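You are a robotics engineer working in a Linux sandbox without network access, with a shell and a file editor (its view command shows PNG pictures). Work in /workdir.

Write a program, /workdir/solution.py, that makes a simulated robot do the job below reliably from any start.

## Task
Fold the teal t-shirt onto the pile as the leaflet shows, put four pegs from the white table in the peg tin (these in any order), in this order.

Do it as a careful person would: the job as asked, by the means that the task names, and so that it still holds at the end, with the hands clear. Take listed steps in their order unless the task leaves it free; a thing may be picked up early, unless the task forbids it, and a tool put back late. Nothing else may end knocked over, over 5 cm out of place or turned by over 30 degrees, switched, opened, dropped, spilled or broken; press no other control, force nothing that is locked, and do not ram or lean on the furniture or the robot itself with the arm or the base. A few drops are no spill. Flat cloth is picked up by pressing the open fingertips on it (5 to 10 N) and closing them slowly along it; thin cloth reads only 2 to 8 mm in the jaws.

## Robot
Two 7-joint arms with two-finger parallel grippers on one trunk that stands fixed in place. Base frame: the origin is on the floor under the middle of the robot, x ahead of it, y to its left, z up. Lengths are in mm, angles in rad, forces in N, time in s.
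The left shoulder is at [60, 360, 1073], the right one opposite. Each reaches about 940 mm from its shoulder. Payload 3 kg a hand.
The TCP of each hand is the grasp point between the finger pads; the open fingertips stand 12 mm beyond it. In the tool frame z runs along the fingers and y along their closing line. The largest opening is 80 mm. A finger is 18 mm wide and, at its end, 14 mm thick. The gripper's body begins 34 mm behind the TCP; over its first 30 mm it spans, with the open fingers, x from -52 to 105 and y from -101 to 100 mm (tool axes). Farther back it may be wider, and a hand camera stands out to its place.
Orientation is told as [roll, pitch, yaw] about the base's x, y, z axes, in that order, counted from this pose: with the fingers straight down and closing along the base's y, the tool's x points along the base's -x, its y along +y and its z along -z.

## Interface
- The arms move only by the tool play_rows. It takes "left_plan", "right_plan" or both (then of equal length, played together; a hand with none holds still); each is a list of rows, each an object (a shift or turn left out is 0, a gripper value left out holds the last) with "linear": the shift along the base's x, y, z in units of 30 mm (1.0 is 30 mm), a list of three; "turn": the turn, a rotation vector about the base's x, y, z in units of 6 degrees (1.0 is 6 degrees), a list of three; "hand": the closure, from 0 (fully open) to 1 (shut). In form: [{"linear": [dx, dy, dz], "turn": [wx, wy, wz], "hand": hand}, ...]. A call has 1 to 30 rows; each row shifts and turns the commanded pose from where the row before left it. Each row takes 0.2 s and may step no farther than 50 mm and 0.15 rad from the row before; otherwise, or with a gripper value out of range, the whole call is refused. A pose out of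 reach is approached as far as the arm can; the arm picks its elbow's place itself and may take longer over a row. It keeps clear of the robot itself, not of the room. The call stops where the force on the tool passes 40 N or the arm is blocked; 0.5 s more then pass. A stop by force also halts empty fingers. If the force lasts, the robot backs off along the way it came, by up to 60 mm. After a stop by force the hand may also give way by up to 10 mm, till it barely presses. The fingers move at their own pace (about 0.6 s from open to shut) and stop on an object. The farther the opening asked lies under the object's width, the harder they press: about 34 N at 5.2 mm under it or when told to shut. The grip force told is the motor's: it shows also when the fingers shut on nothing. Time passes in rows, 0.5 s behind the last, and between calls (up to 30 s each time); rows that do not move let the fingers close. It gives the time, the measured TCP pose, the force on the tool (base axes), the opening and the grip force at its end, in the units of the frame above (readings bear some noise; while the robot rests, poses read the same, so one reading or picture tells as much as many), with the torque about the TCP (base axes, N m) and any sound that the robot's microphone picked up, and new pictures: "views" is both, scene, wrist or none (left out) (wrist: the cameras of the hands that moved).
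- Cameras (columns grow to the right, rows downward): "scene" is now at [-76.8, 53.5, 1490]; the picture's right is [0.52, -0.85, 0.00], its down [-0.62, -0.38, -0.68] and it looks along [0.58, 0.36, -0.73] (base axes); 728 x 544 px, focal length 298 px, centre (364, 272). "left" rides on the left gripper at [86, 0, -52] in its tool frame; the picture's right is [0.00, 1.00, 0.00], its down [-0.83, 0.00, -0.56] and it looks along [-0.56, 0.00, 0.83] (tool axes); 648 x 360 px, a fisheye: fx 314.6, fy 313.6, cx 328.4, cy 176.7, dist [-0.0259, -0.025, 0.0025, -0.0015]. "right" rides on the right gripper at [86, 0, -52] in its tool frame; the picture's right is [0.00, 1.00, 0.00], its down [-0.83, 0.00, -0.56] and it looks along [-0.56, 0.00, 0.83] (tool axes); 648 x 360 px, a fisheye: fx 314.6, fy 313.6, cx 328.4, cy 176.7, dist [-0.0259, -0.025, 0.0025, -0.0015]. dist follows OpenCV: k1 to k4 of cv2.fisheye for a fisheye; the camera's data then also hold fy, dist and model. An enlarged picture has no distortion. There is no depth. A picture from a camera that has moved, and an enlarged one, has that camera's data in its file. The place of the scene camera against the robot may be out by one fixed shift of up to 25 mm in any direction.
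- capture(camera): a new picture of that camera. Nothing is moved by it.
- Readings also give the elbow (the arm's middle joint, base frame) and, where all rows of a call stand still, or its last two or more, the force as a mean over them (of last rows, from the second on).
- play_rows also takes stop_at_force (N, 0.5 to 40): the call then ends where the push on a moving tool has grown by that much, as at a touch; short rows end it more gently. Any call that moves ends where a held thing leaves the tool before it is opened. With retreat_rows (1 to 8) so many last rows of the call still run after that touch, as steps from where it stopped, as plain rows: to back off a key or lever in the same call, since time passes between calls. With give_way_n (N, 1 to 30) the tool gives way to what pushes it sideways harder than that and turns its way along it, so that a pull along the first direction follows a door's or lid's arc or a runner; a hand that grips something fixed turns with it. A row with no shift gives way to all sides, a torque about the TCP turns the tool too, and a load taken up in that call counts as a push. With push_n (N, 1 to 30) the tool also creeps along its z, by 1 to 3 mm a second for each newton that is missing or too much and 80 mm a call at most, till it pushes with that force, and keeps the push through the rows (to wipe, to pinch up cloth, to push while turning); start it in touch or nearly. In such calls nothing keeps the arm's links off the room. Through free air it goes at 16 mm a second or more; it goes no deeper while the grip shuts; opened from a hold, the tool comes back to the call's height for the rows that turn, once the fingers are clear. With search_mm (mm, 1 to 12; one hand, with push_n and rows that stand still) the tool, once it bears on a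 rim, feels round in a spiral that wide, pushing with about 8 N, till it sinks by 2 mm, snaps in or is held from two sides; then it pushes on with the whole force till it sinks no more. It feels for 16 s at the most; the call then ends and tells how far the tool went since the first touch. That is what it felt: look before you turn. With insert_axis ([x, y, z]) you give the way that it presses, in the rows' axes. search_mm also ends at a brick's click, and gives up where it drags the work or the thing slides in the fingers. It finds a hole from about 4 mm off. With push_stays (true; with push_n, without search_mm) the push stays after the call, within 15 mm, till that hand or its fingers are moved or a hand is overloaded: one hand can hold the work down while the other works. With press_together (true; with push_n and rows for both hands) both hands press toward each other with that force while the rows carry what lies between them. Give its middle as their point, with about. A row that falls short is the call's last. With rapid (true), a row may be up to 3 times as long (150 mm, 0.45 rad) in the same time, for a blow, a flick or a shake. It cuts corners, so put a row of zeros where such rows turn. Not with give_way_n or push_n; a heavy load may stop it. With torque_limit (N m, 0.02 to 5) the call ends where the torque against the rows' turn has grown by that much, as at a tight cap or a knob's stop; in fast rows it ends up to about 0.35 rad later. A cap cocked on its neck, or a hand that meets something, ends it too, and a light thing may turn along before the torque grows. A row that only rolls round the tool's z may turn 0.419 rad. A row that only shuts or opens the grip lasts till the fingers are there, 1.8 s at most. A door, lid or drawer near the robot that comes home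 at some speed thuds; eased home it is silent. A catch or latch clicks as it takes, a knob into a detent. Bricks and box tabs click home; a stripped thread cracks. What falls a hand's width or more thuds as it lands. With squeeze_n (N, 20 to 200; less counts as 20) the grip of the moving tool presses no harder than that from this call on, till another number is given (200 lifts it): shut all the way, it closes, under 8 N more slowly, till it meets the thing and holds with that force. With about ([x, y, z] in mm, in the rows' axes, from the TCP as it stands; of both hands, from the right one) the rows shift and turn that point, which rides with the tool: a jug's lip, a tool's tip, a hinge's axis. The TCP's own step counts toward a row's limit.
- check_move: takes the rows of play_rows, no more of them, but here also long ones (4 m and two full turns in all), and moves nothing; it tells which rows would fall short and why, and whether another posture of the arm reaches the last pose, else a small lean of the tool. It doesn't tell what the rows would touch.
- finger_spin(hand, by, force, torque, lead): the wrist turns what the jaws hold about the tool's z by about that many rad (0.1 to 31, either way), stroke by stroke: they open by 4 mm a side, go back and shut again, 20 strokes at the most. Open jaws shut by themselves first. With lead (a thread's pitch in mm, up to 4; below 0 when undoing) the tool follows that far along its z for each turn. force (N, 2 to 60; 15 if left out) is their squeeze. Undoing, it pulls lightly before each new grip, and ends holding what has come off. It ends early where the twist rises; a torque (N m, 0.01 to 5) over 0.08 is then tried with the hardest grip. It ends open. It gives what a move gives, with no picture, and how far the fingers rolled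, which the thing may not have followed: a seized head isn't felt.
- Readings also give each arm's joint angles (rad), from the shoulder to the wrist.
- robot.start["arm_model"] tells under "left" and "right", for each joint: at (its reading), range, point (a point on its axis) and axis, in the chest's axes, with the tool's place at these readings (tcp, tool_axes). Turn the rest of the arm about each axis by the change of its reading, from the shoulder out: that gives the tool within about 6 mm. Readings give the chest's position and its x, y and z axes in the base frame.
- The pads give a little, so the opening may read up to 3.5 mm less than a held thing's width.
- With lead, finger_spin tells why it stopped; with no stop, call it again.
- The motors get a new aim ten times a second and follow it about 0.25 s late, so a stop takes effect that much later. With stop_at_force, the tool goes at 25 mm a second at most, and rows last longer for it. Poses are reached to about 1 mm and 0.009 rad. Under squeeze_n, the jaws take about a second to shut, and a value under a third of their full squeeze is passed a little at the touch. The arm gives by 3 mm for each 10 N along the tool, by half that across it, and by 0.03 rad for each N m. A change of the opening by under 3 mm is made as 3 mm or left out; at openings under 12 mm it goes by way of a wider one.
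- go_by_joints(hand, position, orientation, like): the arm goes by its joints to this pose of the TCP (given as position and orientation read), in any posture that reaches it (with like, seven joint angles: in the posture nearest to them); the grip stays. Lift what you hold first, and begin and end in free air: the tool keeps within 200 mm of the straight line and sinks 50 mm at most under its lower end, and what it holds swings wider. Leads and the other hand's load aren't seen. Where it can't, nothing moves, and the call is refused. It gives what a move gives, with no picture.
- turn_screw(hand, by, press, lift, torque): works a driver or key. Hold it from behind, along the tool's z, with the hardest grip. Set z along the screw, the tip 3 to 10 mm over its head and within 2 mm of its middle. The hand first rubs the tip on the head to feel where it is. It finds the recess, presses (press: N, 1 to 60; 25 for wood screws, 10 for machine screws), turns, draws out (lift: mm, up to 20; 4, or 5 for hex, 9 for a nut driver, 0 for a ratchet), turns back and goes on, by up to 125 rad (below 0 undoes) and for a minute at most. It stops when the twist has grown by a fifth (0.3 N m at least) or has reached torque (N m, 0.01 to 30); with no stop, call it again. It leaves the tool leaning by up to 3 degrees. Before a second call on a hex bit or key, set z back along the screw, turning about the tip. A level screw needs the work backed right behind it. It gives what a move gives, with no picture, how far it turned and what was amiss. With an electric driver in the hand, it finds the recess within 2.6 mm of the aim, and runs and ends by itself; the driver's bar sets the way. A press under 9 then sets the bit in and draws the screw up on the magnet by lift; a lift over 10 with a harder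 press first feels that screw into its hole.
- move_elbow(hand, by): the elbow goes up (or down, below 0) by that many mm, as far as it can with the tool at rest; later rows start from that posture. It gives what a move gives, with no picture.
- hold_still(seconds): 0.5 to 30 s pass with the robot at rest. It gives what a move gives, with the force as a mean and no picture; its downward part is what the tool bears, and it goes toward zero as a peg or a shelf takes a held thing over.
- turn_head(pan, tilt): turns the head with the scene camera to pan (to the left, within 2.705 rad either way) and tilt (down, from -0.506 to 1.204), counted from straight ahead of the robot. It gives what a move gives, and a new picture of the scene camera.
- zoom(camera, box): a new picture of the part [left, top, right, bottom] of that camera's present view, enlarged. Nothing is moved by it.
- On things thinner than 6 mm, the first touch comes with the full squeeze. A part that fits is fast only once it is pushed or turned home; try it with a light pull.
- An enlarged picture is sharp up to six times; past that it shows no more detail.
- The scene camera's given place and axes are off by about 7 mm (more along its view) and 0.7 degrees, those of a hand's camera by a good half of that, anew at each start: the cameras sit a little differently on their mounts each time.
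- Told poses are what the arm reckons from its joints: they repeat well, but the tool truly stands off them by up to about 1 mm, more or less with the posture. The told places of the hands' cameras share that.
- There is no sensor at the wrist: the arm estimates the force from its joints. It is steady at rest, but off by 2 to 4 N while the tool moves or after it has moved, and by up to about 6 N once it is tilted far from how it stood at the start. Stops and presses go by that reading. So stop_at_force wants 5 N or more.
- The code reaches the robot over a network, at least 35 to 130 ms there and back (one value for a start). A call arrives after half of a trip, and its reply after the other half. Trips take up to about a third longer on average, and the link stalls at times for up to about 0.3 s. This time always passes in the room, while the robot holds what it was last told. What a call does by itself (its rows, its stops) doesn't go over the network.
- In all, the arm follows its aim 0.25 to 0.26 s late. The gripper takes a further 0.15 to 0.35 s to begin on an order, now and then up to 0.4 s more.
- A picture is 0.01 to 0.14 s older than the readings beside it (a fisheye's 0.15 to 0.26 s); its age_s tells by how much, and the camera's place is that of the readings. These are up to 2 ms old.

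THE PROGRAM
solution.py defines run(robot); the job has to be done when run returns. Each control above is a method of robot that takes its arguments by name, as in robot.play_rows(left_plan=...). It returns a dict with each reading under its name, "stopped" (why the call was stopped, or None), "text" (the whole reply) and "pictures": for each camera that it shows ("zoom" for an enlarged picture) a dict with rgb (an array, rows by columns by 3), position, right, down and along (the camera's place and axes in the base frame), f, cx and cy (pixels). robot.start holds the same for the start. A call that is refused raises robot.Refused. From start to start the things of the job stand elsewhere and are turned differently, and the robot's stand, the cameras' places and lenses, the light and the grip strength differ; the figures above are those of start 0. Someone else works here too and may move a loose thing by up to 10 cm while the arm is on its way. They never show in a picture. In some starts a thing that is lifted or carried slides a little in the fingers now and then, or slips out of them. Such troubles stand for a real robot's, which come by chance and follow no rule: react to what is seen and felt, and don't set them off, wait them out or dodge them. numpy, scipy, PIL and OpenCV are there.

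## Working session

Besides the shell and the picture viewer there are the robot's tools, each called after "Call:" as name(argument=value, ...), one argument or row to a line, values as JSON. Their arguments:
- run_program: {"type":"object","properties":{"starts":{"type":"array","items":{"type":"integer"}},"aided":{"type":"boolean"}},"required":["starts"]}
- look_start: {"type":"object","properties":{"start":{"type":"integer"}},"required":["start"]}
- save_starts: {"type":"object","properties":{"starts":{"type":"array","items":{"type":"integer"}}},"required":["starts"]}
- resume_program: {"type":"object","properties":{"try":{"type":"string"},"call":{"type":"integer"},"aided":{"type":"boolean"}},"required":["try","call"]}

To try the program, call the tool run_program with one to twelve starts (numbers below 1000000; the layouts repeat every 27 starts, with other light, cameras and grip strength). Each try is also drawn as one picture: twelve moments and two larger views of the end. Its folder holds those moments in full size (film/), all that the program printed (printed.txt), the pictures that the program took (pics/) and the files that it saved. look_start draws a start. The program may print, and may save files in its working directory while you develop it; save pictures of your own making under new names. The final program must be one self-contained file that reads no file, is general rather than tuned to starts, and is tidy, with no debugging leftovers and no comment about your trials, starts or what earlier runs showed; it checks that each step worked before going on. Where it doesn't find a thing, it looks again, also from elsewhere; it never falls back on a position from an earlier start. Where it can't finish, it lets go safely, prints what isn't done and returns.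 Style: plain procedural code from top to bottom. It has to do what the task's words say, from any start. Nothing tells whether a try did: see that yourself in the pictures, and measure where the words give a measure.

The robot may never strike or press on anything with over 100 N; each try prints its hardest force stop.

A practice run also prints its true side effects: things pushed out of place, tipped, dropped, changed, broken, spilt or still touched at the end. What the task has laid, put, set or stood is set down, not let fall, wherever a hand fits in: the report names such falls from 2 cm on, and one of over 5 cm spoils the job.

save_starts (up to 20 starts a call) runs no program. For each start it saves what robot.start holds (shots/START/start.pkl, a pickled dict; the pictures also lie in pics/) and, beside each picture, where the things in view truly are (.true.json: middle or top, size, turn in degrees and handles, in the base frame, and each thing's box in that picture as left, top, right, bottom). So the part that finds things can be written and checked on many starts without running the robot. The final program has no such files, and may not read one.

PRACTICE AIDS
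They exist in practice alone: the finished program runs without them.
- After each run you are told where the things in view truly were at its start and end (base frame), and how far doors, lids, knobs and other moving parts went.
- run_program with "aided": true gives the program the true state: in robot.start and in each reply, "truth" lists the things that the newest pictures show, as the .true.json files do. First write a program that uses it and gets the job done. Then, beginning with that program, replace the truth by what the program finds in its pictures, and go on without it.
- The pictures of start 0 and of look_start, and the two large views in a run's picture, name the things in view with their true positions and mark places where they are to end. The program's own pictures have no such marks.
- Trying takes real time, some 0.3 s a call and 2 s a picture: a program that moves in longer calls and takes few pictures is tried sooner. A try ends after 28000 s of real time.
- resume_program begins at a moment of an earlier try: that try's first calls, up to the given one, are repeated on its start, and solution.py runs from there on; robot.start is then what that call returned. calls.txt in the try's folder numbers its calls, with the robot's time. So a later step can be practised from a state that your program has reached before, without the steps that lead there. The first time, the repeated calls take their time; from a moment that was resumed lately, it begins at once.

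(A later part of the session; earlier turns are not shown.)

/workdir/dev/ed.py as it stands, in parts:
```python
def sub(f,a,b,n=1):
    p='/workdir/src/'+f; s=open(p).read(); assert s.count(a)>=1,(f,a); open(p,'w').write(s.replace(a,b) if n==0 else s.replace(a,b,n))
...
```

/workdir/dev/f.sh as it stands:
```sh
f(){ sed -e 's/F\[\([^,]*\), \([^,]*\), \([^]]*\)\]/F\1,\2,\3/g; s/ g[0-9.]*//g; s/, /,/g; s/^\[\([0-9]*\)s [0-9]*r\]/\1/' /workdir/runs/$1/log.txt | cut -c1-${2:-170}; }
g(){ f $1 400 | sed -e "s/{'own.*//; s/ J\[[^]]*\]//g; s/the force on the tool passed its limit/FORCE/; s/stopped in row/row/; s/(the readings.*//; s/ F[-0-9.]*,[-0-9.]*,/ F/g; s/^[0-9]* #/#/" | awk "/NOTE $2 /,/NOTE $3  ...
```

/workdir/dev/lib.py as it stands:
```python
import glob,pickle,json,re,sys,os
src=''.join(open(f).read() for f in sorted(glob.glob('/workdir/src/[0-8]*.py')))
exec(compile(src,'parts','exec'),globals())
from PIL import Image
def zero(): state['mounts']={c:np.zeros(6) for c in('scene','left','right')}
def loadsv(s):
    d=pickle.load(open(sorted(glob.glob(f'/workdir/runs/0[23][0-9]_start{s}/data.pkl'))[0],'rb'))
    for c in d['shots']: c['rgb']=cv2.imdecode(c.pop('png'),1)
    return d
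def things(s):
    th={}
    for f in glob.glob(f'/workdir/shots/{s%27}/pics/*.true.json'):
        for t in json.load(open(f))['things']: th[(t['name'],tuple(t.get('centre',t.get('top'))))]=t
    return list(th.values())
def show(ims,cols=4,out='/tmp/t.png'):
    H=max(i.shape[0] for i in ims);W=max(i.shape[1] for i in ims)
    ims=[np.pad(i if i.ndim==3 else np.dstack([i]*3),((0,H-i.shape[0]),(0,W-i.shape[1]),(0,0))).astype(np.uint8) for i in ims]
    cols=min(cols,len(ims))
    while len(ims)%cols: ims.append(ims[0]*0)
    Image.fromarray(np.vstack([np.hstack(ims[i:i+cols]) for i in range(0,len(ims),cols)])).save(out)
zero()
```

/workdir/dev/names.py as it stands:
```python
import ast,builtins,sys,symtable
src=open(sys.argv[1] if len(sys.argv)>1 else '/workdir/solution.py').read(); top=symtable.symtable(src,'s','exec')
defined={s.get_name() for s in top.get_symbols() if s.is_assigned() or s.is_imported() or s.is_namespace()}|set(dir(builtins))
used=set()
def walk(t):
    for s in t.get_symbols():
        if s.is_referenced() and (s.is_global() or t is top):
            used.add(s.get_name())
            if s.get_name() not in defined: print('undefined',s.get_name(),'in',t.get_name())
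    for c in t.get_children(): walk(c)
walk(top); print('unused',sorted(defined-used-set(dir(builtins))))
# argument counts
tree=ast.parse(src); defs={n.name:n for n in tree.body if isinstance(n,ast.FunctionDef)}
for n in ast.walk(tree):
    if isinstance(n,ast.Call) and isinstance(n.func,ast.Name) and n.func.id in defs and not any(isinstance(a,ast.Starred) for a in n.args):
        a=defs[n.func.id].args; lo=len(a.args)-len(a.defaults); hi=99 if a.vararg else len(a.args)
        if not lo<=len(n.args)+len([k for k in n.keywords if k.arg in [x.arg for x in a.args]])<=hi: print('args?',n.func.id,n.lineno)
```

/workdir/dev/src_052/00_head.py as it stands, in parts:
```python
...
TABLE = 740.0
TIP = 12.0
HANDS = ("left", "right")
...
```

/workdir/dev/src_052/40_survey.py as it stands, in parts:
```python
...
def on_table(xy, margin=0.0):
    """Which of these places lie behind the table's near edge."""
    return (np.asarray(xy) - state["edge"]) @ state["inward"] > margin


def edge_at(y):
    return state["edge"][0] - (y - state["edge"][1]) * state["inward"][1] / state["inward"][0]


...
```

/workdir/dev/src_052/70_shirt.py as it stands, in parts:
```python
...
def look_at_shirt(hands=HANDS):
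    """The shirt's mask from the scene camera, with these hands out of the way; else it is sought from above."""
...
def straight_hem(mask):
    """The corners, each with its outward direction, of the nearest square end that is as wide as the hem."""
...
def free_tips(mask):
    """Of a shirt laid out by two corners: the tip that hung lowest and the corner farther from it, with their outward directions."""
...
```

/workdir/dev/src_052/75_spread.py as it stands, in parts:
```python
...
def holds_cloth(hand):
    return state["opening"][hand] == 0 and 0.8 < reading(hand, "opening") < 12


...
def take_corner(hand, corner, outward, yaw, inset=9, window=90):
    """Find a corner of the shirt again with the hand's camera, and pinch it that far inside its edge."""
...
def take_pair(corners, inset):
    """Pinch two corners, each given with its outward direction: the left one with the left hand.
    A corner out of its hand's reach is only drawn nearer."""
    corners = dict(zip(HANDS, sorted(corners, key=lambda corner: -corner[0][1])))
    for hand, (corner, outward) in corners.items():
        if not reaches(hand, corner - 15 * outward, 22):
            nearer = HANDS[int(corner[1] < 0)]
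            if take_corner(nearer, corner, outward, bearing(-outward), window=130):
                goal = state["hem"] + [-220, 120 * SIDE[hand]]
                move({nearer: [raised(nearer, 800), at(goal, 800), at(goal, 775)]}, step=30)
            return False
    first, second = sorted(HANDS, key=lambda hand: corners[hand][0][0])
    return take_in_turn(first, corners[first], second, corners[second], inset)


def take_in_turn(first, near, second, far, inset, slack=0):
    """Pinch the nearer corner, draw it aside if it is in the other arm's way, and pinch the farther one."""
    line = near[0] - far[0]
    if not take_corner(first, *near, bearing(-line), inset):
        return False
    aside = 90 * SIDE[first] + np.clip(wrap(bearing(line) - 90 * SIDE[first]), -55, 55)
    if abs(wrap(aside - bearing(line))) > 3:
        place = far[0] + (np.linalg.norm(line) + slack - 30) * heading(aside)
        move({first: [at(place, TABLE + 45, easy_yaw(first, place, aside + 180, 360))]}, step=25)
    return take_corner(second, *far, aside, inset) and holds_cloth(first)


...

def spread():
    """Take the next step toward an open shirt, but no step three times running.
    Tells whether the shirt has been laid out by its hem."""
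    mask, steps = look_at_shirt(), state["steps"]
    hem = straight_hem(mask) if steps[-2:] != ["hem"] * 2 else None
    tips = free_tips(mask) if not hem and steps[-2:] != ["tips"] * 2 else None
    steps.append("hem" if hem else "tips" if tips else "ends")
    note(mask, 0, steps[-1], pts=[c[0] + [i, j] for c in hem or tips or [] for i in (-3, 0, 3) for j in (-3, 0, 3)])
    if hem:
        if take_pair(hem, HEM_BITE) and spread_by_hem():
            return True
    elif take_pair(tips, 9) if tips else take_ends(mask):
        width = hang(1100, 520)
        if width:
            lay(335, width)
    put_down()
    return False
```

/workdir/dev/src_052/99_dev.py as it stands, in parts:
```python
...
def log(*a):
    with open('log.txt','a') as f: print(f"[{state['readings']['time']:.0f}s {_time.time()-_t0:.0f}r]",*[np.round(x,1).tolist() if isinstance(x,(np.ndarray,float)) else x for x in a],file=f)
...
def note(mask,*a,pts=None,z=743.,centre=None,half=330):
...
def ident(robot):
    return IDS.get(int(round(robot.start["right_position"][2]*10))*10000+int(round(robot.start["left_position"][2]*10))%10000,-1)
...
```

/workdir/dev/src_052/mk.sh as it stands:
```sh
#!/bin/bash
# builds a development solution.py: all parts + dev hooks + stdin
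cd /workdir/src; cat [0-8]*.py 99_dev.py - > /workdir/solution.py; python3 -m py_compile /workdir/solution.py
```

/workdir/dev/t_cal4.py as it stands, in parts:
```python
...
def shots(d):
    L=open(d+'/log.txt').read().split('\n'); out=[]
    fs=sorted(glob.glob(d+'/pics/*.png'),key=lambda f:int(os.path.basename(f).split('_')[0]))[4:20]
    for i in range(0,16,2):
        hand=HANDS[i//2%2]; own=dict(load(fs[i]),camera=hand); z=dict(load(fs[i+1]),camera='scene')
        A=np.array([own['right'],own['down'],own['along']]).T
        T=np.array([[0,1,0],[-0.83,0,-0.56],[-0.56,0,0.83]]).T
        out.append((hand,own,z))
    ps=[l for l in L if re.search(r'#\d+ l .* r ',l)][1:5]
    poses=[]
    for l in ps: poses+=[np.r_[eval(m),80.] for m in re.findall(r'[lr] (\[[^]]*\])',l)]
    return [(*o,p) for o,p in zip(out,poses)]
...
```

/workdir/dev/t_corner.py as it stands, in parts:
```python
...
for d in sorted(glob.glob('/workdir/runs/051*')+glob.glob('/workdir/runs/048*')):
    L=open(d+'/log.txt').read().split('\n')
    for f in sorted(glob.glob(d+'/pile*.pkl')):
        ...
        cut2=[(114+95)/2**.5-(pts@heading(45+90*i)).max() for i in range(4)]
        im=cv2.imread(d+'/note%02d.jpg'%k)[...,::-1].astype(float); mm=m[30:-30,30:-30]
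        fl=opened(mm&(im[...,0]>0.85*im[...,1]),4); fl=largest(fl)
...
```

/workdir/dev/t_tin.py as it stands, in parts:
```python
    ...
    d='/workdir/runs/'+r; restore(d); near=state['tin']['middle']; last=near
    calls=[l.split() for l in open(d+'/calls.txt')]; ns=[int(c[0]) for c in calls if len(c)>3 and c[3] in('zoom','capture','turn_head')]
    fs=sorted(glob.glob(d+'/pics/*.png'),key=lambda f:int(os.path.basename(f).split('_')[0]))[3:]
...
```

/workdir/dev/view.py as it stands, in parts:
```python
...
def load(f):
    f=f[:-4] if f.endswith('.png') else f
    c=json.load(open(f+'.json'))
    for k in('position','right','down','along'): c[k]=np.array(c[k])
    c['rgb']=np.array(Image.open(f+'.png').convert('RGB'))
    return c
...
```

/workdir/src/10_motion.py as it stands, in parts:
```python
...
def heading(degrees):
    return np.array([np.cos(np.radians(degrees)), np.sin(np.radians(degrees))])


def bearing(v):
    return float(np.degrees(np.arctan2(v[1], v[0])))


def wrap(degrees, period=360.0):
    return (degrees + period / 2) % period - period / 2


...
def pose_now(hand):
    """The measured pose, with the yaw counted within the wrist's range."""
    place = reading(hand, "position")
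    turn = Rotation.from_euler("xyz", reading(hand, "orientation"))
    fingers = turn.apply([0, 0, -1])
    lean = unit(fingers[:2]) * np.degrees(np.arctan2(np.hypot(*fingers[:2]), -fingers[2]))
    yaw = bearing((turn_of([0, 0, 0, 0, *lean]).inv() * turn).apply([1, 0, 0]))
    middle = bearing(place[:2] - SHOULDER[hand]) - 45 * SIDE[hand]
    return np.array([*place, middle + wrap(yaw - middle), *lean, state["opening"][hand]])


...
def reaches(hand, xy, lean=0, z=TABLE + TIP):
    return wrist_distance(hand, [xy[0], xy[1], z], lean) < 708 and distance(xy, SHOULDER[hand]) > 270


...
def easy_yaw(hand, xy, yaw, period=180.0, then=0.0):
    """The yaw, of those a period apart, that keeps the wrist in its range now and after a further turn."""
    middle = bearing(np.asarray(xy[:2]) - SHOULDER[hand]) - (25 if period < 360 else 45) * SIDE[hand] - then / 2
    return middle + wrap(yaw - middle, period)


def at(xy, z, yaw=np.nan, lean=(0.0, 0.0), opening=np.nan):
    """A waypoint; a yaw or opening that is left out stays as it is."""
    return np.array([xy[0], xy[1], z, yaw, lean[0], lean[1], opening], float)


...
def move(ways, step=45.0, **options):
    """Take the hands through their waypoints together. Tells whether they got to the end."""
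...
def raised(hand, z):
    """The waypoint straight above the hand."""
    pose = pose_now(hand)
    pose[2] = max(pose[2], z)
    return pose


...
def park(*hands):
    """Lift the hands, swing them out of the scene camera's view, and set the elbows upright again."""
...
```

```bash
cd /workdir/dev; cat > swaps.py <<'E'
from lib import *
import re
ims=[]
for d in sum([sorted(glob.glob('/workdir/runs/'+p)) for p in sys.argv[1].split(',')],[]):
    L=open(d+'/log.txt').read().split('\n'); calls=open(d+'/calls.txt').read().split('\n')
    pics=sorted(glob.glob(d+'/pics/*.png'),key=lambda f:int(f.split('/')[-1].split('_')[0]))
    T=lambda f: json.load(open(f[:-4]+'.json'))
    for i,l in enumerate(L):
        m=re.search(r'#(\d+) l \[\d+, -?\d+, 77\d, .* o[\d.]+ .* r \[\d+, -?\d+, 77\d, 1[3-9]\d',l)
        if m and 'o3' not in l:
            t=int(l[1:l.index('s')]); nxt=[q for q in L[i:] if 'NOTE' in q][0]; print(d[-11:],t,l[12:110],nxt[12:70])
            rs=[re.search(r' ([lr]) \[(\d+), (-?\d+), 880|879',q) for q in L[i+3:i+16]]
            poses=[(q.split()[3],np.array(eval(q[q.index('[',3):q.index(']',q.index('[',3))+1]))) for q in L[i+3:i+18] if re.search(r'#\d+ [lr] \[\d+, -?\d+, (879|88[01]),',q) and q.count(' F[')==1]
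            for h,p in poses[:2]:
                hand='left' if h=='l' else 'right'
                c=[f for f in pics if f.endswith(hand+'.png') and np.linalg.norm(np.array(T(f)['position'])-np.r_[p[:2]-86*heading(p[3]),932])<12]
                if c:
                    im=cv2.imread(c[0])[...,::-1][:,100:548].copy(); cv2.putText(im,'%s %d %s'%(d[-7:],t,h),(2,20),0,0.6,(255,255,0),2); ims.append(im)
            k=int(nxt.split('NOTE')[1].split()[0]); ims.append(cv2.resize(cv2.imread(d+'/note%02d.jpg'%k)[...,::-1],(360,360)))
show(ims,6)
E
python3 swaps.py '051_start33,051_start39,051_start44,051_start53'
```

```text
051_start33 202 #133 l [533, 116, 775, -22, 0, 0] F[-0.2, -1.2, 1.3] o1.7 g42.2 r [765, 25, 776, 158, 4, 3] F[1.2, NOTE 3 [635.6, -49.9, 168.6] 11.7 lr [38, 27, 15, 5, -5] {
051_start33 496  #294 l [534, 116, 775, -21, 0, 0] F[1.0, -1.5, 1.9] o1.4 g41.9 r [765, 24, 774, 158, 4, 3] F[2.8,  NOTE 11 [656.1, -89.0, 176.8] 11.7 lr [21, -1, 0, 0, -3] 
051_start33 1087 ] #614 l [533, 115, 775, -21, 0, 0] F[-0.4, -0.6, 1.3] o2.2 g42.3 r [765, 25, 775, 159, 5, 2] F[1. ] NOTE 23 [653.1, -38.7, 164.0] 16.3 lr [63, 36, 20, 6, -1
051_start39 182 #120 l [595, 132, 774, -38, 0, 0] F[1.0, 0.1, -0.4] o2.2 g31.8 r [754, 9, 774, 142, 0, 0] F[1.3, 1  NOTE 3 [691.4, 49.8, 165.9] 17.7 lr [52, 32, 16, 0, -14] 
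051_start39 1568 ] #847 l [595, 132, 775, -38, 0, 0] F[1.4, -0.6, 1.4] o2.2 g31.4 r [753, 7, 776, 142, 0, 0] F[-0.7 ] NOTE 36 0 ends {'own_corners': [[684.0, 13.0, 753.0], [7
051_start44 322  #205 l [477, 84, 776, -6, 0, 0] F[1.8, -0.8, 0.0] o2.4 g42.9 r [774, 54, 775, 174, 11, 7] F[0.9,   NOTE 4 [625.7, 3.4, 181.0] 7.9 lr [-5, 3, 4, 3, -4] {'own
051_start53 778  #449 l [478, 86, 775, -6, 0, 0] F[-0.7, -3.5, 1.2] o1.8 g19.3 r [774, 53, 776, 174, 10, 6] F[0.0,  NOTE 22 [624.7, -3.7, 172.6] 6.3 lr [-2, 0, 0, 1, -2] {'o
```

View /tmp/t.png

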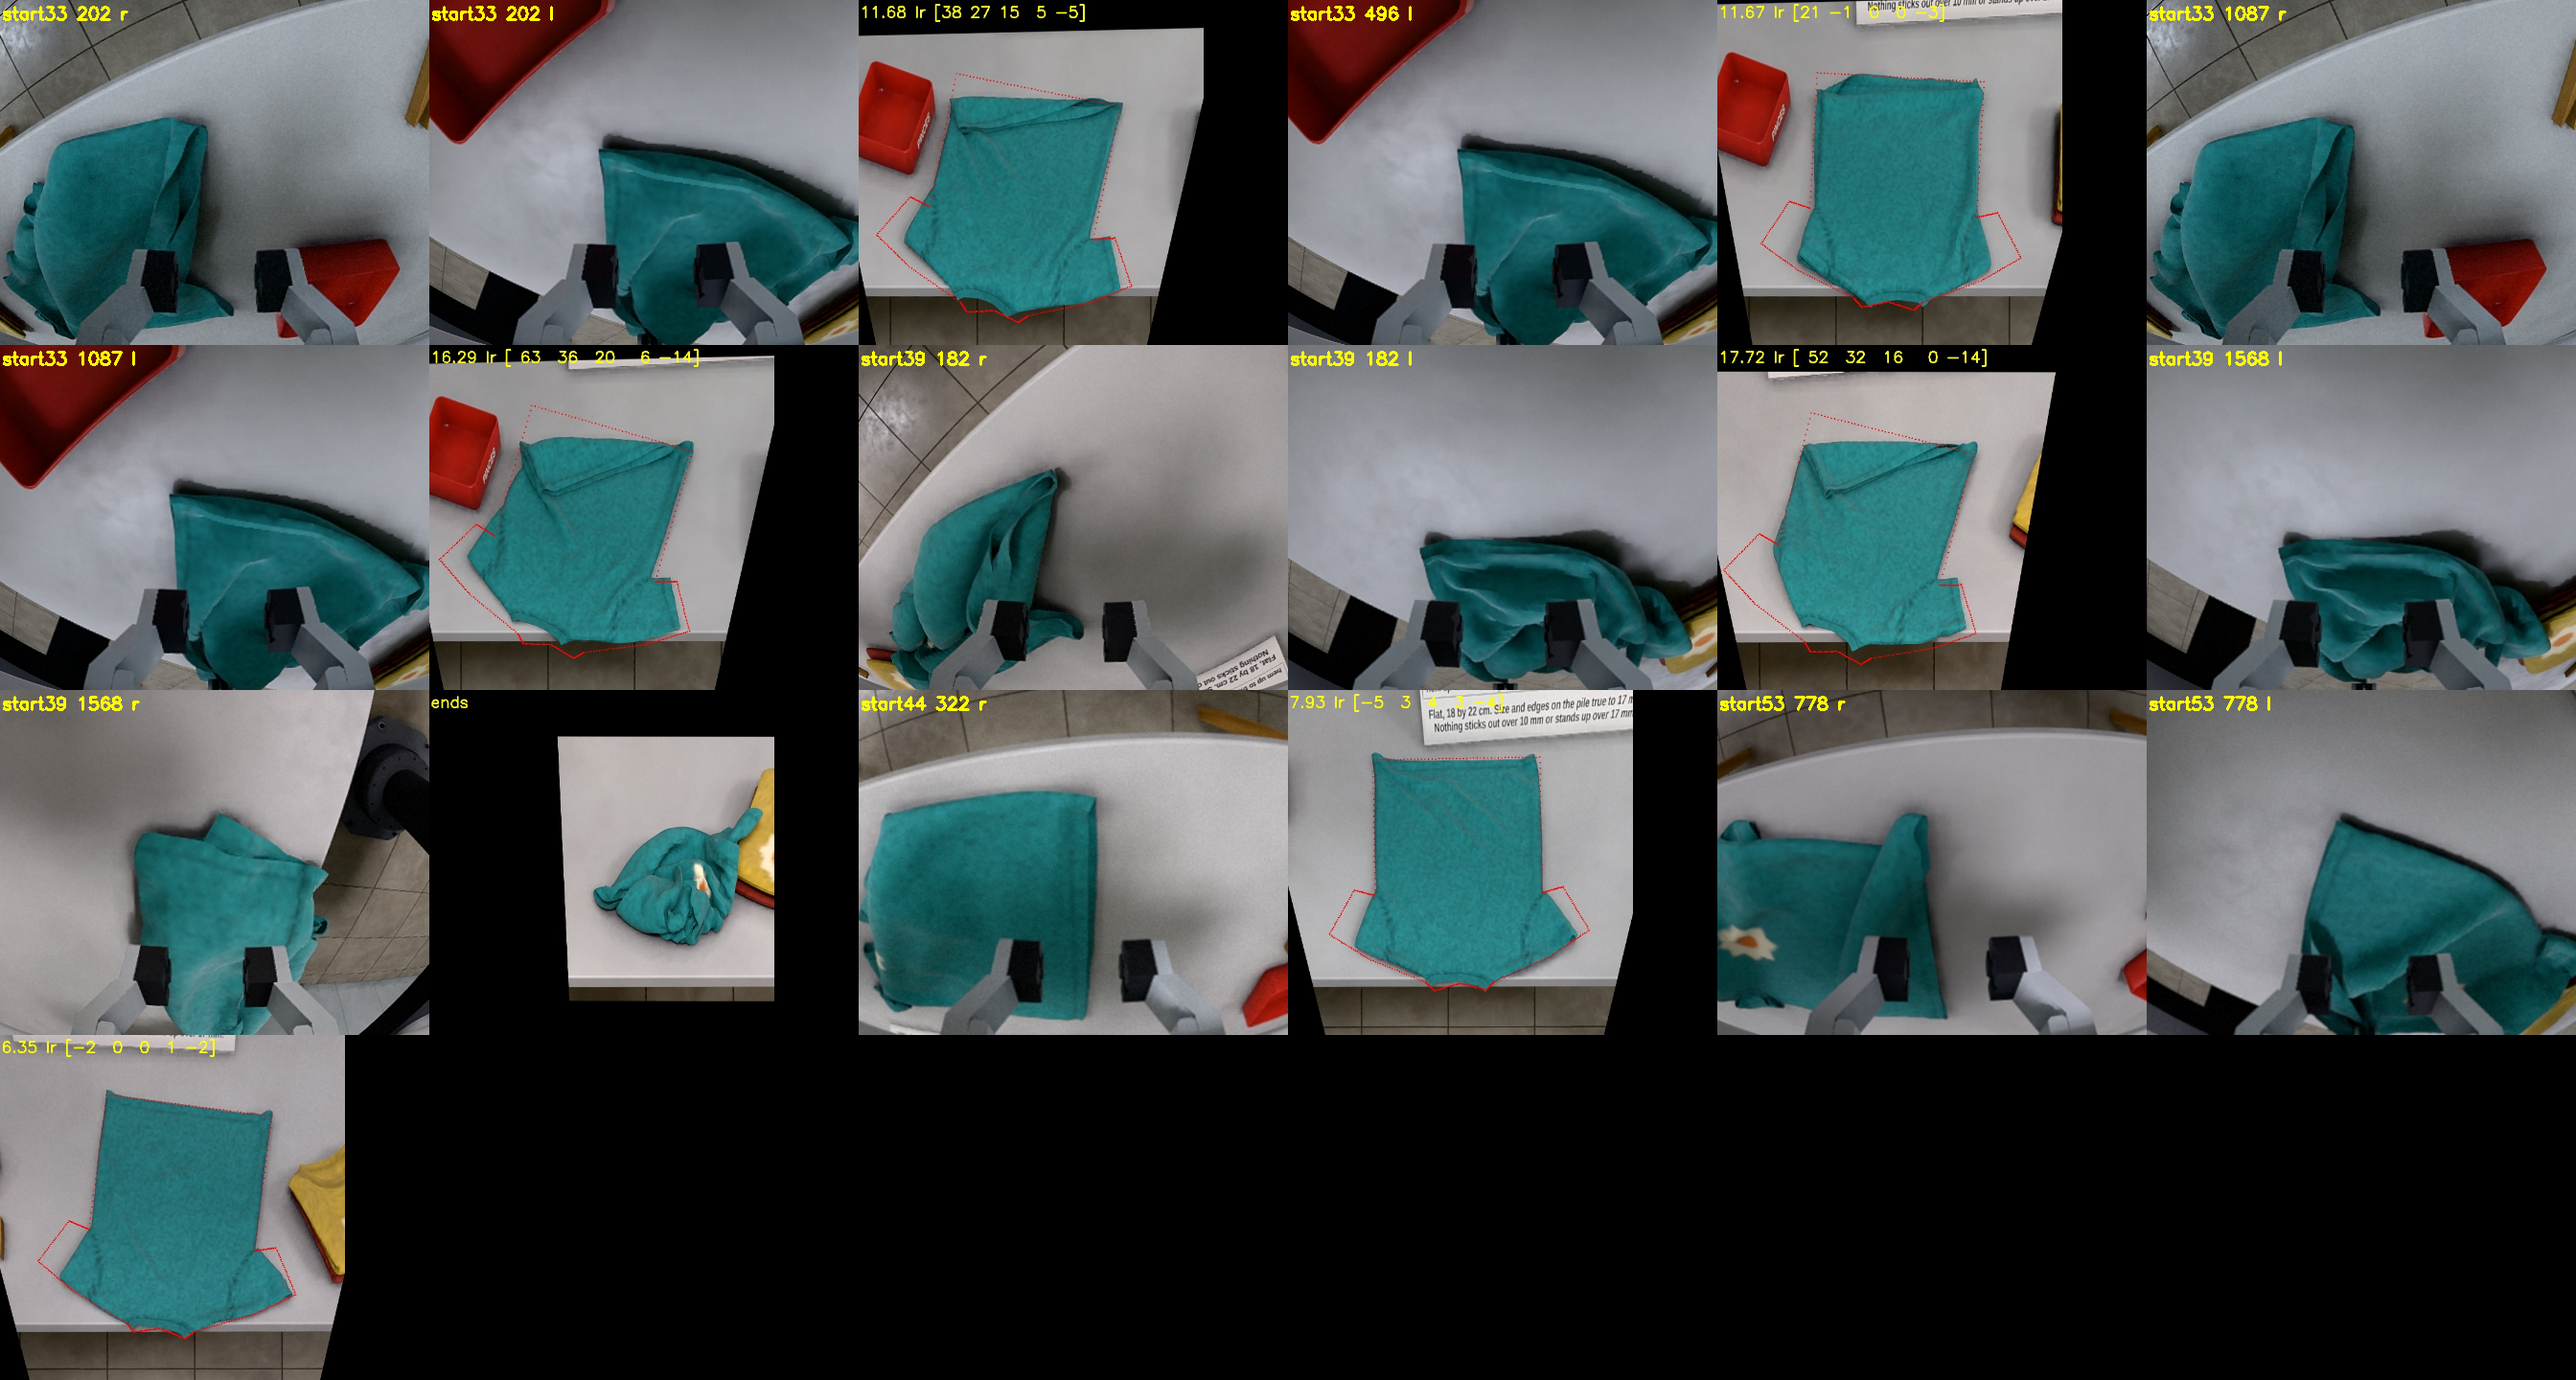

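```bash
cd /workdir/dev; . ./f.sh; g 051_start39 35 36 150 | tail -22; g 051_start39 39 41 150; g 051_start39 26 27 150; g 051_start39 31 32; g 051_start39 37 38; g 051_start39 44 45; grep AFTER ../runs/051_start39/log.txt; sed -n '/^def on_table/,/^def /p;/^def edge_at/,/^def /p;/^def within/,/^def /p' ../src/*.py
```

```text
#838 r [608,-146,785,103,0,0] F-0.2 o23.6 
#839 r [609,-146,754,103,0,0] F6.7 o23.6 
#840 r [609,-147,754,102,0,0] F6.4 o2.2 
#841 r [606,-146,764,103,0,0] F-2.7 o2.2 
#842 l [649,147,1200,-89,0,0] F-0.3 o2.2 r [649,-147,1200,90,0,0] F-1.7 o2.2 
#843 l [649,157,1200,-90,0,0] F1.0 o2.2 r [649,-157,1200,90,0,0] F-1.2 o2.2 
#844 l [648,158,1200,-90,0,0] F0.6 o2.2 r [649,-157,1199,90,0,0] F-1.3 o2.2 
#846 l [599,116,793,-41,0,0] F0.9 o2.2 r [749,-14,794,139,0,0] F0.6 o2.2 
#847 l [595,132,775,-38,0,0] F1.4 o2.2 r [753,7,776,142,0,0] F-1.5 o2.2 
#848 l [595,132,775,-38,0,0] F1.6 o32.2 r [753,6,776,142,0,0] F-0.7 o32.2 
#849 l [595,132,880,-38,0,0] F2.0 o32.2 r [753,8,878,142,0,0] F-1.1 o32.2 
#851 r [595,149,882,-38,0,0] F-0.6 o28.2 
#853 r [606,129,783,-38,0,0] F0.4 o24.2 
#854 r [606,131,755,-38,0,0] F4.9 o24.2 
#855 r [606,132,755,-38,0,0] F5.3 o2.5 
#856 r [604,129,764,-38,0,0] F-1.9 o2.5 
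#857 r [519,-141,786,35,0,0] F-0.3 o2.5 
#858 l [753,22,880,-145,0,0] F1.5 o28.2 
#861 r [709,-150,820,35,0,0] F0.9 o2.5 
#862 r [709,-150,820,35,0,0] F1.0 o32.5 
#863 r [709,-150,881,35,0,0] F-2.1 o32.5 
1608 NOTE 36 0 ends 
1768 NOTE 39 0 hem 
#958 r [867,-124,881,16,13,4] F-0.7 o27.6 
1780 NOTE 40 0 hem 
#966 r [866,-121,880,17,13,4] F-0.9 o27.6 
1791 NOTE 41 0 ends 
1049 NOTE 26 0 hem 
#567 l [837,129,880,-17,4,-2] F2.0 o27.9 
#569 l [868,114,784,-16,21,-6] F0.5 o23.9 
#570 l [869,113,757,-16,21,-6] F8.1 o23.6 
#571 l [868,112,757,-16,21,-7] F9.0 o2.8 
#572 l [867,116,761,-16,21,-6] F1.5 o2.8 
#573 l [650,119,777,-17,0,0] F1.4 o2.8 
#574 l [708,150,819,-17,0,0] F1.2 o2.8 
#575 l [708,150,819,-17,0,0] F1.2 o31.6 
#576 l [709,151,879,-17,0,0] F0.2 o31.6 
1073 NOTE 27 0 tips 
1335 NOTE 31 0 tips 
#723 r [830,-188,880,13,0,0] F1.3 o27.6 
#725 r [877,-166,784,12,19,4] F0.3 o23.6 
#726 r [879,-166,758,13,20,5] F9.8 o23.6 
#727 r [880,-165,758,13,20,5] F9.8 o2.5 
#728 r [876,-167,761,12,19,4] F-1.2 o2.5 
#729 r [650,-120,776,13,0,0] F-0.2 o2.5 
#730 r [709,-151,820,13,0,0] F-0.3 o2.5 
#731 r [709,-150,820,13,0,0] F-0.3 o31.6 
#732 r [709,-151,879,13,0,0] F-2.7 o31.6 
1358 NOTE 32 0 tips 
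1686 NOTE 37 0 tips 
#909 l [857,215,880,-10,5,-1] F1.6 o28.2 
#911 l [890,203,784,-10,22,-4] F1.2 o24.2 
#912 l [891,204,757,-10,22,-4] F10.1 o24.2 
#913 l [891,203,757,-10,22,-4] F9.0 o2.5 
#914 l [889,205,761,-10,21,-4] F0.1 o2.5 
#915 l [649,120,775,-11,0,0] F1.2 o2.5 
#916 l [709,150,820,-11,0,0] F1.8 o2.5 
#917 l [709,150,820,-10,0,0] F2.1 o32.5 
#918 l [710,150,879,-10,0,0] F0.6 o32.5 
1712 NOTE 38 0 tips 
1996 NOTE 44 0 tips 
#1091 r [816,-152,880,16,0,0] F-3.4 o27.6 
#1093 r [867,-130,786,15,18,5] F0.2 o23.6 
#1094 r [867,-127,758,15,18,6] F11.2 o23.2 
#1095 r [866,-126,758,15,18,6] F10.6 o1.9 
#1096 r [864,-129,759,15,18,5] F-0.1 o1.9 
#1097 r [650,-120,774,15,0,0] F0.2 o1.9 
#1098 r [709,-151,820,15,0,0] F-2.7 o1.9 
#1099 r [709,-150,820,15,0,0] F-2.6 o31.9 
#1100 r [709,-150,880,15,0,0] F-2.6 o31.9 
2019 NOTE 45 0 ends 
[2564s 8728r] AFTER shirt_onto_pile hem [869.0, 0.0] edge [529.0, 0.0] home [768.9, -344.6] -27.0 pile [762.6, -350.2] -22.0
[2710s 8860r] AFTER pegs_into_tin hem [869.0, 0.0] edge [529.0, 0.0] home [768.9, -344.6] -27.0 pile [762.6, -350.2] -22.0
def within(xy, box, size, margin=0.0):
    """Which of these places lie on a box's footprint."""
    along = heading(box["angle"])
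    offset = np.asarray(xy) - box["middle"]
    return (np.abs(offset @ along) < size[0] / 2 + margin) & (np.abs(offset @ leftward(along)) < size[1] / 2 + margin)


def on_table(xy, margin=0.0):
def on_table(xy, margin=0.0):
    """Which of these places lie behind the table's near edge."""
    return (np.asarray(xy) - state["edge"]) @ state["inward"] > margin


def edge_at(y):
def edge_at(y):
    return state["edge"][0] - (y - state["edge"][1]) * state["inward"][1] / state["inward"][0]


def find_edge(xy, seen):
```

```bash
cd /workdir/dev; cat > /tmp/e.py <<'E'
from ed import *
sub('75_spread.py','''    if abs(wrap(aside - bearing(line))) > 3:
''','''    turn = wrap(aside - bearing(line))
    if abs(turn) > 3:
''')
sub('75_spread.py','return take_corner(second, *far, aside, inset) and holds_cloth(first)','return take_corner(second, far[0], heading(bearing(far[1]) + 0.9 * turn), aside, inset) and holds_cloth(first)')
sub('75_spread.py','if not reaches(hand, corner - 15 * outward, 22):','if not reaches(hand, corner - (10 + 3 * inset) * outward, 22):')
sub('75_spread.py','''def spread():
''','''def draw_onto_table(corners):
    """Press the fingertips on each corner that lies at the table's edge or over it, and slide it farther in.
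    Tells whether there was one."""
    drawn = False
    for hand, (corner, outward) in zip(HANDS, sorted(corners, key=lambda corner: -corner[0][1])):
        if not on_table(corner, 7):
            start = corner - 50 * outward
            start[0] = max(start[0], edge_at(start[1]) + 25)
            end = start + [edge_at(corner[1]) + 35 - corner[0], 0]
            move({hand: [raised(hand, 880), at(start, 880, easy_yaw(hand, start, 0), opening=28), at(start, TABLE + 30)]})
            move({hand: [at(start, TABLE + TIP + 1)]}, step=6, stop_at_force=25)
            move({hand: [at(end, TABLE + TIP + 1), at(end, TABLE + 40)]}, step=10)
            park(hand)
            drawn = True
    return drawn


def spread():
''')
sub('75_spread.py','''    tips = free_tips(mask) if not hem''','''    if hem and draw_onto_table(hem):
        note(mask, 0, 'drawn', pts=[c[0] + [i, j] for c in hem for i in (-3, 0, 3) for j in (-3, 0, 3)])
        mask = look_at_shirt()
        hem = straight_hem(mask)
    tips = free_tips(mask) if not hem''')
E
PYTHONPATH=. python3 /tmp/e.py; python3 names.py; python3 - <<'E'
import glob,json,cv2,numpy as np
fs=sorted(glob.glob('/workdir/runs/051_start39/pics/*.png'),key=lambda f:int(f.split('/')[-1].split('_')[0]))
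c=[f for f in fs if f.endswith('left.png') and np.linalg.norm(np.array(json.load(open(f[:-4]+'.json'))['position'])-[753+70,22+49,932])<15]
print(c); i=fs.index(c[-1]); print(fs[i-2:i+1])
cv2.imwrite('/tmp/t.png',np.hstack([cv2.resize(cv2.imread(f),(648,360)) for f in fs[i-1:i+1]]))
E
```

```text
undefined setup in run
unused ['ident', 'run', 'snap']
['/workdir/runs/051_start39/pics/158_left.png', '/workdir/runs/051_start39/pics/904_left.png']
['/workdir/runs/051_start39/pics/890_zoom.png', '/workdir/runs/051_start39/pics/897_right.png', '/workdir/runs/051_start39/pics/904_left.png']
```

View /tmp/t.png

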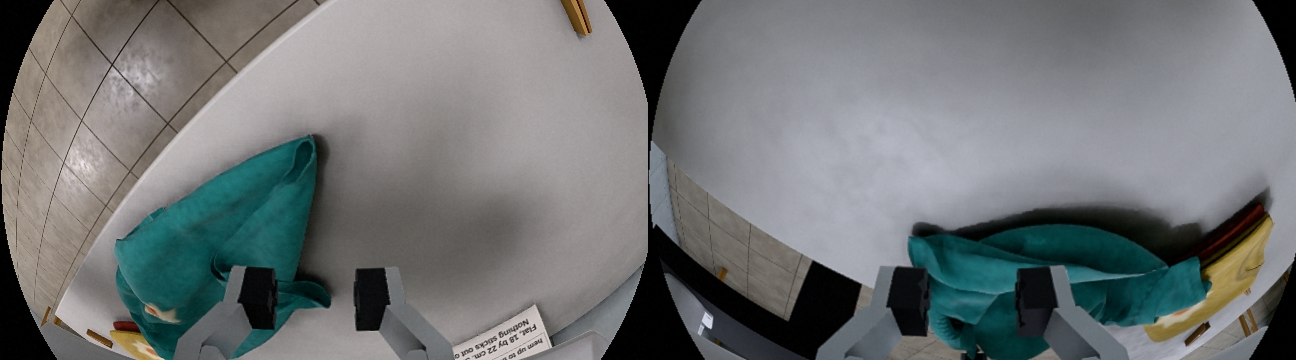

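```bash
cd /workdir/dev; cat > /tmp/e.py <<'E'
from ed import *
sub('75_spread.py','''    return take_corner(second, far[0], heading(bearing(far[1]) + 0.9 * turn), aside, inset) and holds_cloth(first)''',
'''    corner, outward = far[0] + abs(turn) / 2 * heading(aside), heading(bearing(far[1]) + 0.9 * turn)
    return take_corner(second, corner, outward, aside, inset) and holds_cloth(first)''')
sub('75_spread.py','''"""Pinch the nearer corner, draw it aside if it is in the other arm's way, and pinch the farther one."""''','''"""Pinch the nearer corner, draw it aside if it is in the other arm's way, and pinch the farther one, which turns after it."""''')
E
PYTHONPATH=. python3 /tmp/e.py; cat > /tmp/run_c.py <<'E'
PATIENCE = 1400.0
def setup(robot):
    log(ident(robot))
E
cd ../src; ./mk.sh < /tmp/run_c.py; cp -r ../src ../dev/src_054; cat 40_survey.py 50_pegs.py
```

```text
# ---------------------------------------------------------------- finding the things on the table

def colours(picture, xy, z):
    """Masks of the job's colours at these places of a level plane."""
    view = top_view(picture, xy, z)
    balanced = cv2.GaussianBlur((view + 2.0) / state["white"][picture["camera"]], (0, 0), 0.7)
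    hue, strength, light = cv2.split(cv2.cvtColor(balanced.astype(np.float32), cv2.COLOR_RGB2HSV))
    shown = ndimage.binary_erosion(view.any(-1), iterations=2, border_value=1)
    return {"shown": shown,
            "light": light,
            "white": shown & (strength < 0.1) & (light > 0.4),
            "teal": shown & (strength > 0.33) & (hue > 160) & (hue < 205),
            "yellow": shown & (strength > 0.4) & (hue >= 40.5) & (hue < 65),
            "brown": shown & (strength > 0.4) & (hue >= 20) & (hue < 40.5),
            "red": shown & (strength > 0.55) & (np.abs(wrap(hue)) < 16),
            "cream": shown & (strength > 0.1) & (strength < 0.4) & (hue > 15) & (hue < 70) & (light > 0.6)}


def fit_box(picture, points, z, size):
    """Middle, direction and misfit of the box of that size whose outline, seen at mid height z, these points fill."""
    place = corrected(picture)[0]
    slant = (points.mean(0) - place[:2]) * size[2] / (place[2] - z)
    angles = np.arange(0, 360, 5.0)
    normals = heading(angles).T
    extent = (points @ normals.T).max(0) - np.abs(normals @ slant) / 2
    fits = []
    for angle in np.arange(-90, 90, 1.0):
        rest = extent - np.array(size[:2]) @ np.abs(heading(angles - angle)) / 2
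        middle = rest @ normals / 36
        fits.append((np.sqrt(np.mean((rest - normals @ middle) ** 2)), angle, middle))
    misfit, angle, middle = min(fits, key=lambda fit: fit[0])
    return {"middle": middle, "angle": angle, "misfit": misfit}


def within(xy, box, size, margin=0.0):
    """Which of these places lie on a box's footprint."""
    along = heading(box["angle"])
    offset = np.asarray(xy) - box["middle"]
    return (np.abs(offset @ along) < size[0] / 2 + margin) & (np.abs(offset @ leftward(along)) < size[1] / 2 + margin)


def on_table(xy, margin=0.0):
    """Which of these places lie behind the table's near edge."""
    return (np.asarray(xy) - state["edge"]) @ state["inward"] > margin


def edge_at(y):
    return state["edge"][0] - (y - state["edge"][1]) * state["inward"][1] / state["inward"][0]


def find_edge(xy, seen):
    """The table's near edge, from where the white top begins straight ahead of the robot."""
    top = blobs(opened(closed(seen["white"], 2), 12))[0]
    columns = np.flatnonzero((np.abs(xy[0, :, 1]) < 250) & top.any(0))
    nearest = np.where(top, xy[..., 0], np.inf).min(0)[columns]
    y, gap = xy[0, columns, 1], len(columns) // 2
    slope = np.median((nearest[gap:] - nearest[:-gap]) / (y[gap:] - y[:-gap]))
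    state["edge"] = np.array([np.median(nearest - slope * y) + 15, 0.0])
    state["inward"] = unit([1, -slope])
    along = leftward(state["inward"])
    line = state["edge"] + np.arange(-900, 900, 5.0)[:, None] * along
    rim = blobs(ndimage.binary_closing(on_map(top, line + 10 * state["inward"]), iterations=8))[0]
    ends = line[rim & ndimage.binary_opening(~on_map(top, line - 40 * state["inward"]), iterations=4)][[0, -1]]
    state["ends"] = [end @ along if on_map(seen["shown"], end + side * 90 * along) else side * 900 for end, side in zip(ends, (-1, 1))]


def find_leaflet(xy, seen):
    """The part of the map that the leaflet covers, told by its print."""
    coloured = ndimage.binary_dilation(seen["teal"] | seen["yellow"] | seen["brown"] | seen["red"], iterations=8)
    strokes = seen["light"] < 0.85 * cv2.morphologyEx(seen["light"], cv2.MORPH_CLOSE, disc(3))
    paper = ndimage.uniform_filter(seen["white"] * 1.0, 15) > 0.3
    parts = blobs(closed(strokes & paper & ~coloured & seen["shown"] & on_table(xy, 200), 14), 1500)
    if not parts:
        raise GiveUp("the leaflet is not in view")
    front = xy[parts[0]]
    eye = state["overview"]["position"][:2]
    mask = hull((xy[0, 0] - np.r_[front, eye + 3 * (front - eye)]) / MAP_STEP, xy.shape[:2])
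    state["leaflet"] = gap_to(mask) < 25
    state["leaflet_gap"] = gap_to(state["leaflet"])


def on_map(mask, xy):
    """A mask of the table's map, read at other places."""
    index = np.round((MAP[0, 0] - np.asarray(xy)) / MAP_STEP).astype(int)
    return mask[np.clip(index[..., 0], 0, mask.shape[0] - 1), np.clip(index[..., 1], 0, mask.shape[1] - 1)]


def gap_to(mask):
    """How far each place of the table's map is from a mask."""
    return cv2.distanceTransform((~mask).astype(np.uint8), cv2.DIST_L2, 5).clip(0, 1000) * MAP_STEP


def usable(xy):
    """Which of these places lie on the table and in front of the leaflet."""
    along = np.asarray(xy) @ leftward(state["inward"])
    return on_table(xy) & (along > state["ends"][0] - 60) & (along < state["ends"][1] + 60) & ~on_map(state["leaflet"], xy)


def find_pile(picture, near):
    xy = grid(near, 260, 1.5)
    seen = colours(picture, xy, PILE_TOP - 13)
    parts = blobs(opened(seen["yellow"] & usable(xy), 4), 8000)
    pile = fit_box(picture, xy[parts[0]], PILE_TOP - 13, PILE) if parts else None
    if pile is None or pile["misfit"] > 15:
        return None
    flower = ndimage.binary_fill_holes(parts[0]) & ~parts[0]
    if flower.any() and (xy[flower].mean(0) - pile["middle"]) @ heading(pile["angle"]) > 0:
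        pile["angle"] = wrap(pile["angle"] + 180)
    return pile


def find_tin(picture, near):
    xy = grid(near, 220, 1.5)
    seen = colours(picture, xy, TABLE + TIN[2] / 2)
    red = seen["red"] & usable(xy) & ~ndimage.binary_dilation(opened(seen["yellow"], 5), iterations=30)
    parts = blobs(closed(red, 4), 3500)
    tin = fit_box(picture, xy[parts[0]], TABLE + TIN[2] / 2, TIN) if parts else None
    return tin if tin and tin["misfit"] < 12 else None


def find_pegs(picture, xy, step):
    """The pegs that lie on the table in a picture; one that the shirt touches or hides is not free."""
    seen = colours(picture, xy, TABLE + PEG[2] / 2)
    others = opened(seen["yellow"], 6 / step) | opened(seen["red"], 4 / step)
    others = ndimage.binary_fill_holes(closed(others, 25 / step) | seen["teal"])
    brown = seen["brown"] & usable(xy) & (cv2.dilate((others & ~seen["teal"]).astype(np.uint8), disc(5 / step)) == 0)
    gap = ndimage.distance_transform_edt(~opened(seen["teal"], 3 / step)) * step
    pegs = []
    for part in blobs(closed(opened(brown, 1.6 / step), 4 / step), 250 / step ** 2):
        peg = fit_box(picture, xy[part], TABLE + PEG[2] / 2, PEG)
        jaws = within(xy, peg, (24, 56))
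        peg["free"] = peg["misfit"] < 8.5 and not np.any(gap[jaws | part] < 2)
        pegs.append(peg)
    return pegs


def survey(hands=HANDS):
    """Look over the whole table with the scene camera: its map, the pegs on it, and the room between things."""
    park(*hands)
    tiles = [scene_photo([680, y], 340) for y in (480, -480, 0)]
    seen = colours(state["overview"], MAP, TABLE)
    for tile in tiles:
        part = colours(tile, MAP, TABLE)
        seen = {name: np.where(part["shown"], part[name], seen[name]) for name in seen}
    if "edge" not in state:
        find_edge(MAP, seen)
        find_leaflet(MAP, seen)
    pegs = []
    for tile, low, high in zip(tiles, (240, -1000, -240), (1000, -240, 240)):
        pegs += [peg for peg in find_pegs(tile, MAP, MAP_STEP) if low - 5 < peg["middle"][1] < high + 5
                 and all(distance(peg["middle"], other["middle"]) > 15 for other in pegs)]
    things = opened(seen["teal"] | seen["yellow"] | seen["brown"] | seen["red"], 1) & usable(MAP)
    along = MAP @ leftward(state["inward"])
    clear = usable(MAP) & ~on_table(MAP, 600) & (along > state["ends"][0]) & (along < state["ends"][1])
    state["room"] = gap_to(~clear | ndimage.binary_fill_holes(things))
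    state["heights"] = np.select([gap_to(opened(seen["teal"], 3) & usable(MAP)) < 100,
                                  gap_to(opened(seen["red"] | seen["yellow"], 3) & usable(MAP)) < 60],
                                 [TABLE + 120, TABLE + 72], PEG_CARRY)
    return seen, pegs


def locate(name, colour, finder, seen):
    """Find the pile or the tin: roughly in the table's map and then in an enlarged picture, or else from above."""
    for part in blobs(opened(seen[colour], 4) & usable(MAP), 800)[:3]:
        near = MAP[part].mean(0)
        found = finder(scene_photo(near, 210), near)
        if found:
            return found
    for picture in views_from_above():
        for part in blobs(opened(colours(picture, MAP, TABLE)[colour], 4) & usable(MAP), 800)[:3]:
            found = finder(picture, MAP[part].mean(0))
            if found:
                return found
    raise GiveUp("the %s is not in view" % name)

# ---------------------------------------------------------------- pegs

def holds_peg(hand):
    return 5 < reading(hand, "opening") < 26


def pick_peg(hand, peg, lean=0.0):
    """Take a peg across its middle, with the fingers leaning along it by that angle."""
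    for _ in range(3):
        yaw = easy_yaw(hand, peg["middle"], peg["angle"])
        move({hand: [raised(hand, 880), at(peg["middle"], 880, yaw, opening=80)]})
        close = find_pegs(photo(hand), grid(peg["middle"], 150, 1.0), 1.0)
        close = [other for other in close if other["free"]]
        if not close:
            state["passed_over"].append(peg["middle"])
            return False
        expected, peg = peg, min(close, key=lambda other: distance(other["middle"], peg["middle"]))
        if distance(peg["middle"], expected["middle"]) < 15:
            break
    yaw = easy_yaw(hand, peg["middle"], peg["angle"])
    leaning = lean * heading(yaw)
    move({hand: [at(peg["middle"], TABLE + 50, yaw, leaning, 40)]})
    if move({hand: [at(peg["middle"], TABLE + 16, yaw, leaning)]}, stop_at_force=15):
        set_jaws([hand], 0, squeeze_n=40)
    move({hand: [raised(hand, PEG_CARRY)]}, step=25)
    if not holds_peg(hand):
        set_jaws([hand], 60)
    return holds_peg(hand)


def worth_a_try(peg):
    """Whether the hand's camera has not already looked twice in vain for this peg."""
    return sum(distance(peg["middle"], place) < 20 for place in state["passed_over"]) < 2


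def carry_peg(hand, pose):
    """Carry the peg to above its place, as low as the things on the way allow."""
    start = pose_now(hand)
    way = start[:2] + np.linspace(0, 1, 40)[:, None] * (pose[:2] - start[:2])
    height = on_map(state["heights"], way).max()
    move({hand: [raised(hand, height), np.r_[pose[:2], max(height, pose[2]), pose[3:]], pose]}, step=35)
    return holds_peg(hand)


def set_peg_down(hand, floor, highest):
    """Lower the peg till it rests, and let go unless it rests too high."""
    pose = pose_now(hand)
    move({hand: [np.r_[pose[:2], floor + 16, pose[3:]]]}, stop_at_force=7)
    rests = reading(hand, "position")[2] < highest
    if rests:
        set_jaws([hand], 30)
    move({hand: [raised(hand, 830)]}, step=20)
    return rests


def shift_peg(hand, peg, spot):
    """Lay a peg on another spot of the table."""
    if pick_peg(hand, peg) and carry_peg(hand, at(spot, PEG_CARRY, easy_yaw(hand, spot, bearing(spot - SHOULDER[hand])))):
        set_peg_down(hand, TABLE, np.inf)


def peg_into_tin(peg, count):
    """Lay a peg in the tin; the pegs go side by side in two layers."""
    def place():
        outward = unit(state["tin"]["middle"] - SHOULDER["left"])
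        spot = state["tin"]["middle"] - 6 * outward + (13 if count % 2 else -13) * leftward(outward)
        pose = with_reach("left", at(spot, TABLE + 30, bearing(outward)))
        pose[2] = TABLE + 70
        return pose

    if not pick_peg("left", peg, min(22, np.linalg.norm(place()[4:6]))):
        return False
    for attempt in range(3):
        if not carry_peg("left", place()):
            return False
        if set_peg_down("left", TABLE + 4, TABLE + 52 + 20 * attempt):
            return True
        state["tin"] = locate("tin", "red", find_tin, survey()[0])
    return False


def free_spot(allowed, near):
    """The allowed spot with room for a peg and the fingers that is nearest to a place."""
    for room in (75, 60, 48):
        spots = MAP[allowed & (state["room"] > room)]
        if len(spots):
            return spots[np.argmin(np.linalg.norm(spots - near, axis=1))]
    return None


def hand_over_spot(peg):
    return free_spot(in_reach("left", MAP) & in_reach("right", MAP), peg["middle"])


def clear_pegs(area, hands=HANDS):
    """Move the pegs that can be taken out of an area of the map, to the tin's side where they can get there."""
    state["passed_over"] = []
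    for _ in range(12):
        pegs = [peg for peg in survey(hands)[1] if peg["free"] and worth_a_try(peg) and on_map(area, peg["middle"])
                and any(reaches(hand, peg["middle"], 10) for hand in hands)]
        if not pegs:
            return
        peg = max(pegs, key=lambda other: other["middle"][1])
        spots = {hand: free_spot(in_reach(hand, MAP) & ~area, [500, 450 * SIDE[hand]]) for hand in hands}
        hand = next((hand for hand in hands if spots[hand] is not None), None)
        if hand is None:
            return
        if not reaches(hand, peg["middle"], 10):
            hand = HANDS[hand == "left"]
            spots[hand] = hand_over_spot(peg)
        if spots[hand] is None:
            return
        shift_peg(hand, peg, spots[hand])


def loose_pegs(expected):
    """The pegs on the table; if some are expected and the scene camera shows none, they are sought from above."""
    seen, pegs = survey()
    state["tin"] = locate("tin", "red", find_tin, seen)

    def whole(found):
        return [peg for peg in found if peg["misfit"] < 12 and worth_a_try(peg) and not within(peg["middle"], state["tin"], TIN)]

    if expected and not whole(pegs):
        pegs = [peg for picture in views_from_above() for peg in find_pegs(picture, MAP, MAP_STEP) if peg["free"]]
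    return whole(pegs)


def pegs_into_tin():
    """Put the pegs in the tin; those on the far side of the table are first laid within the left hand's reach."""
    count, state["passed_over"] = 0, []
    for _ in range(20):
        pegs = loose_pegs(count < 4)
        if not pegs:
            break
        peg = max(pegs, key=lambda other: other["middle"][1])
        if reaches("left", peg["middle"], 15):
            count += peg_into_tin(peg, count)
        elif reaches("right", peg["middle"], 25) and hand_over_spot(peg) is not None:
            shift_peg("right", peg, hand_over_spot(peg))
        else:
            break
    if count < 4 or pegs:
        raise GiveUp("%d were laid in it and %d are seen on the table" % (count, len(pegs)))
```

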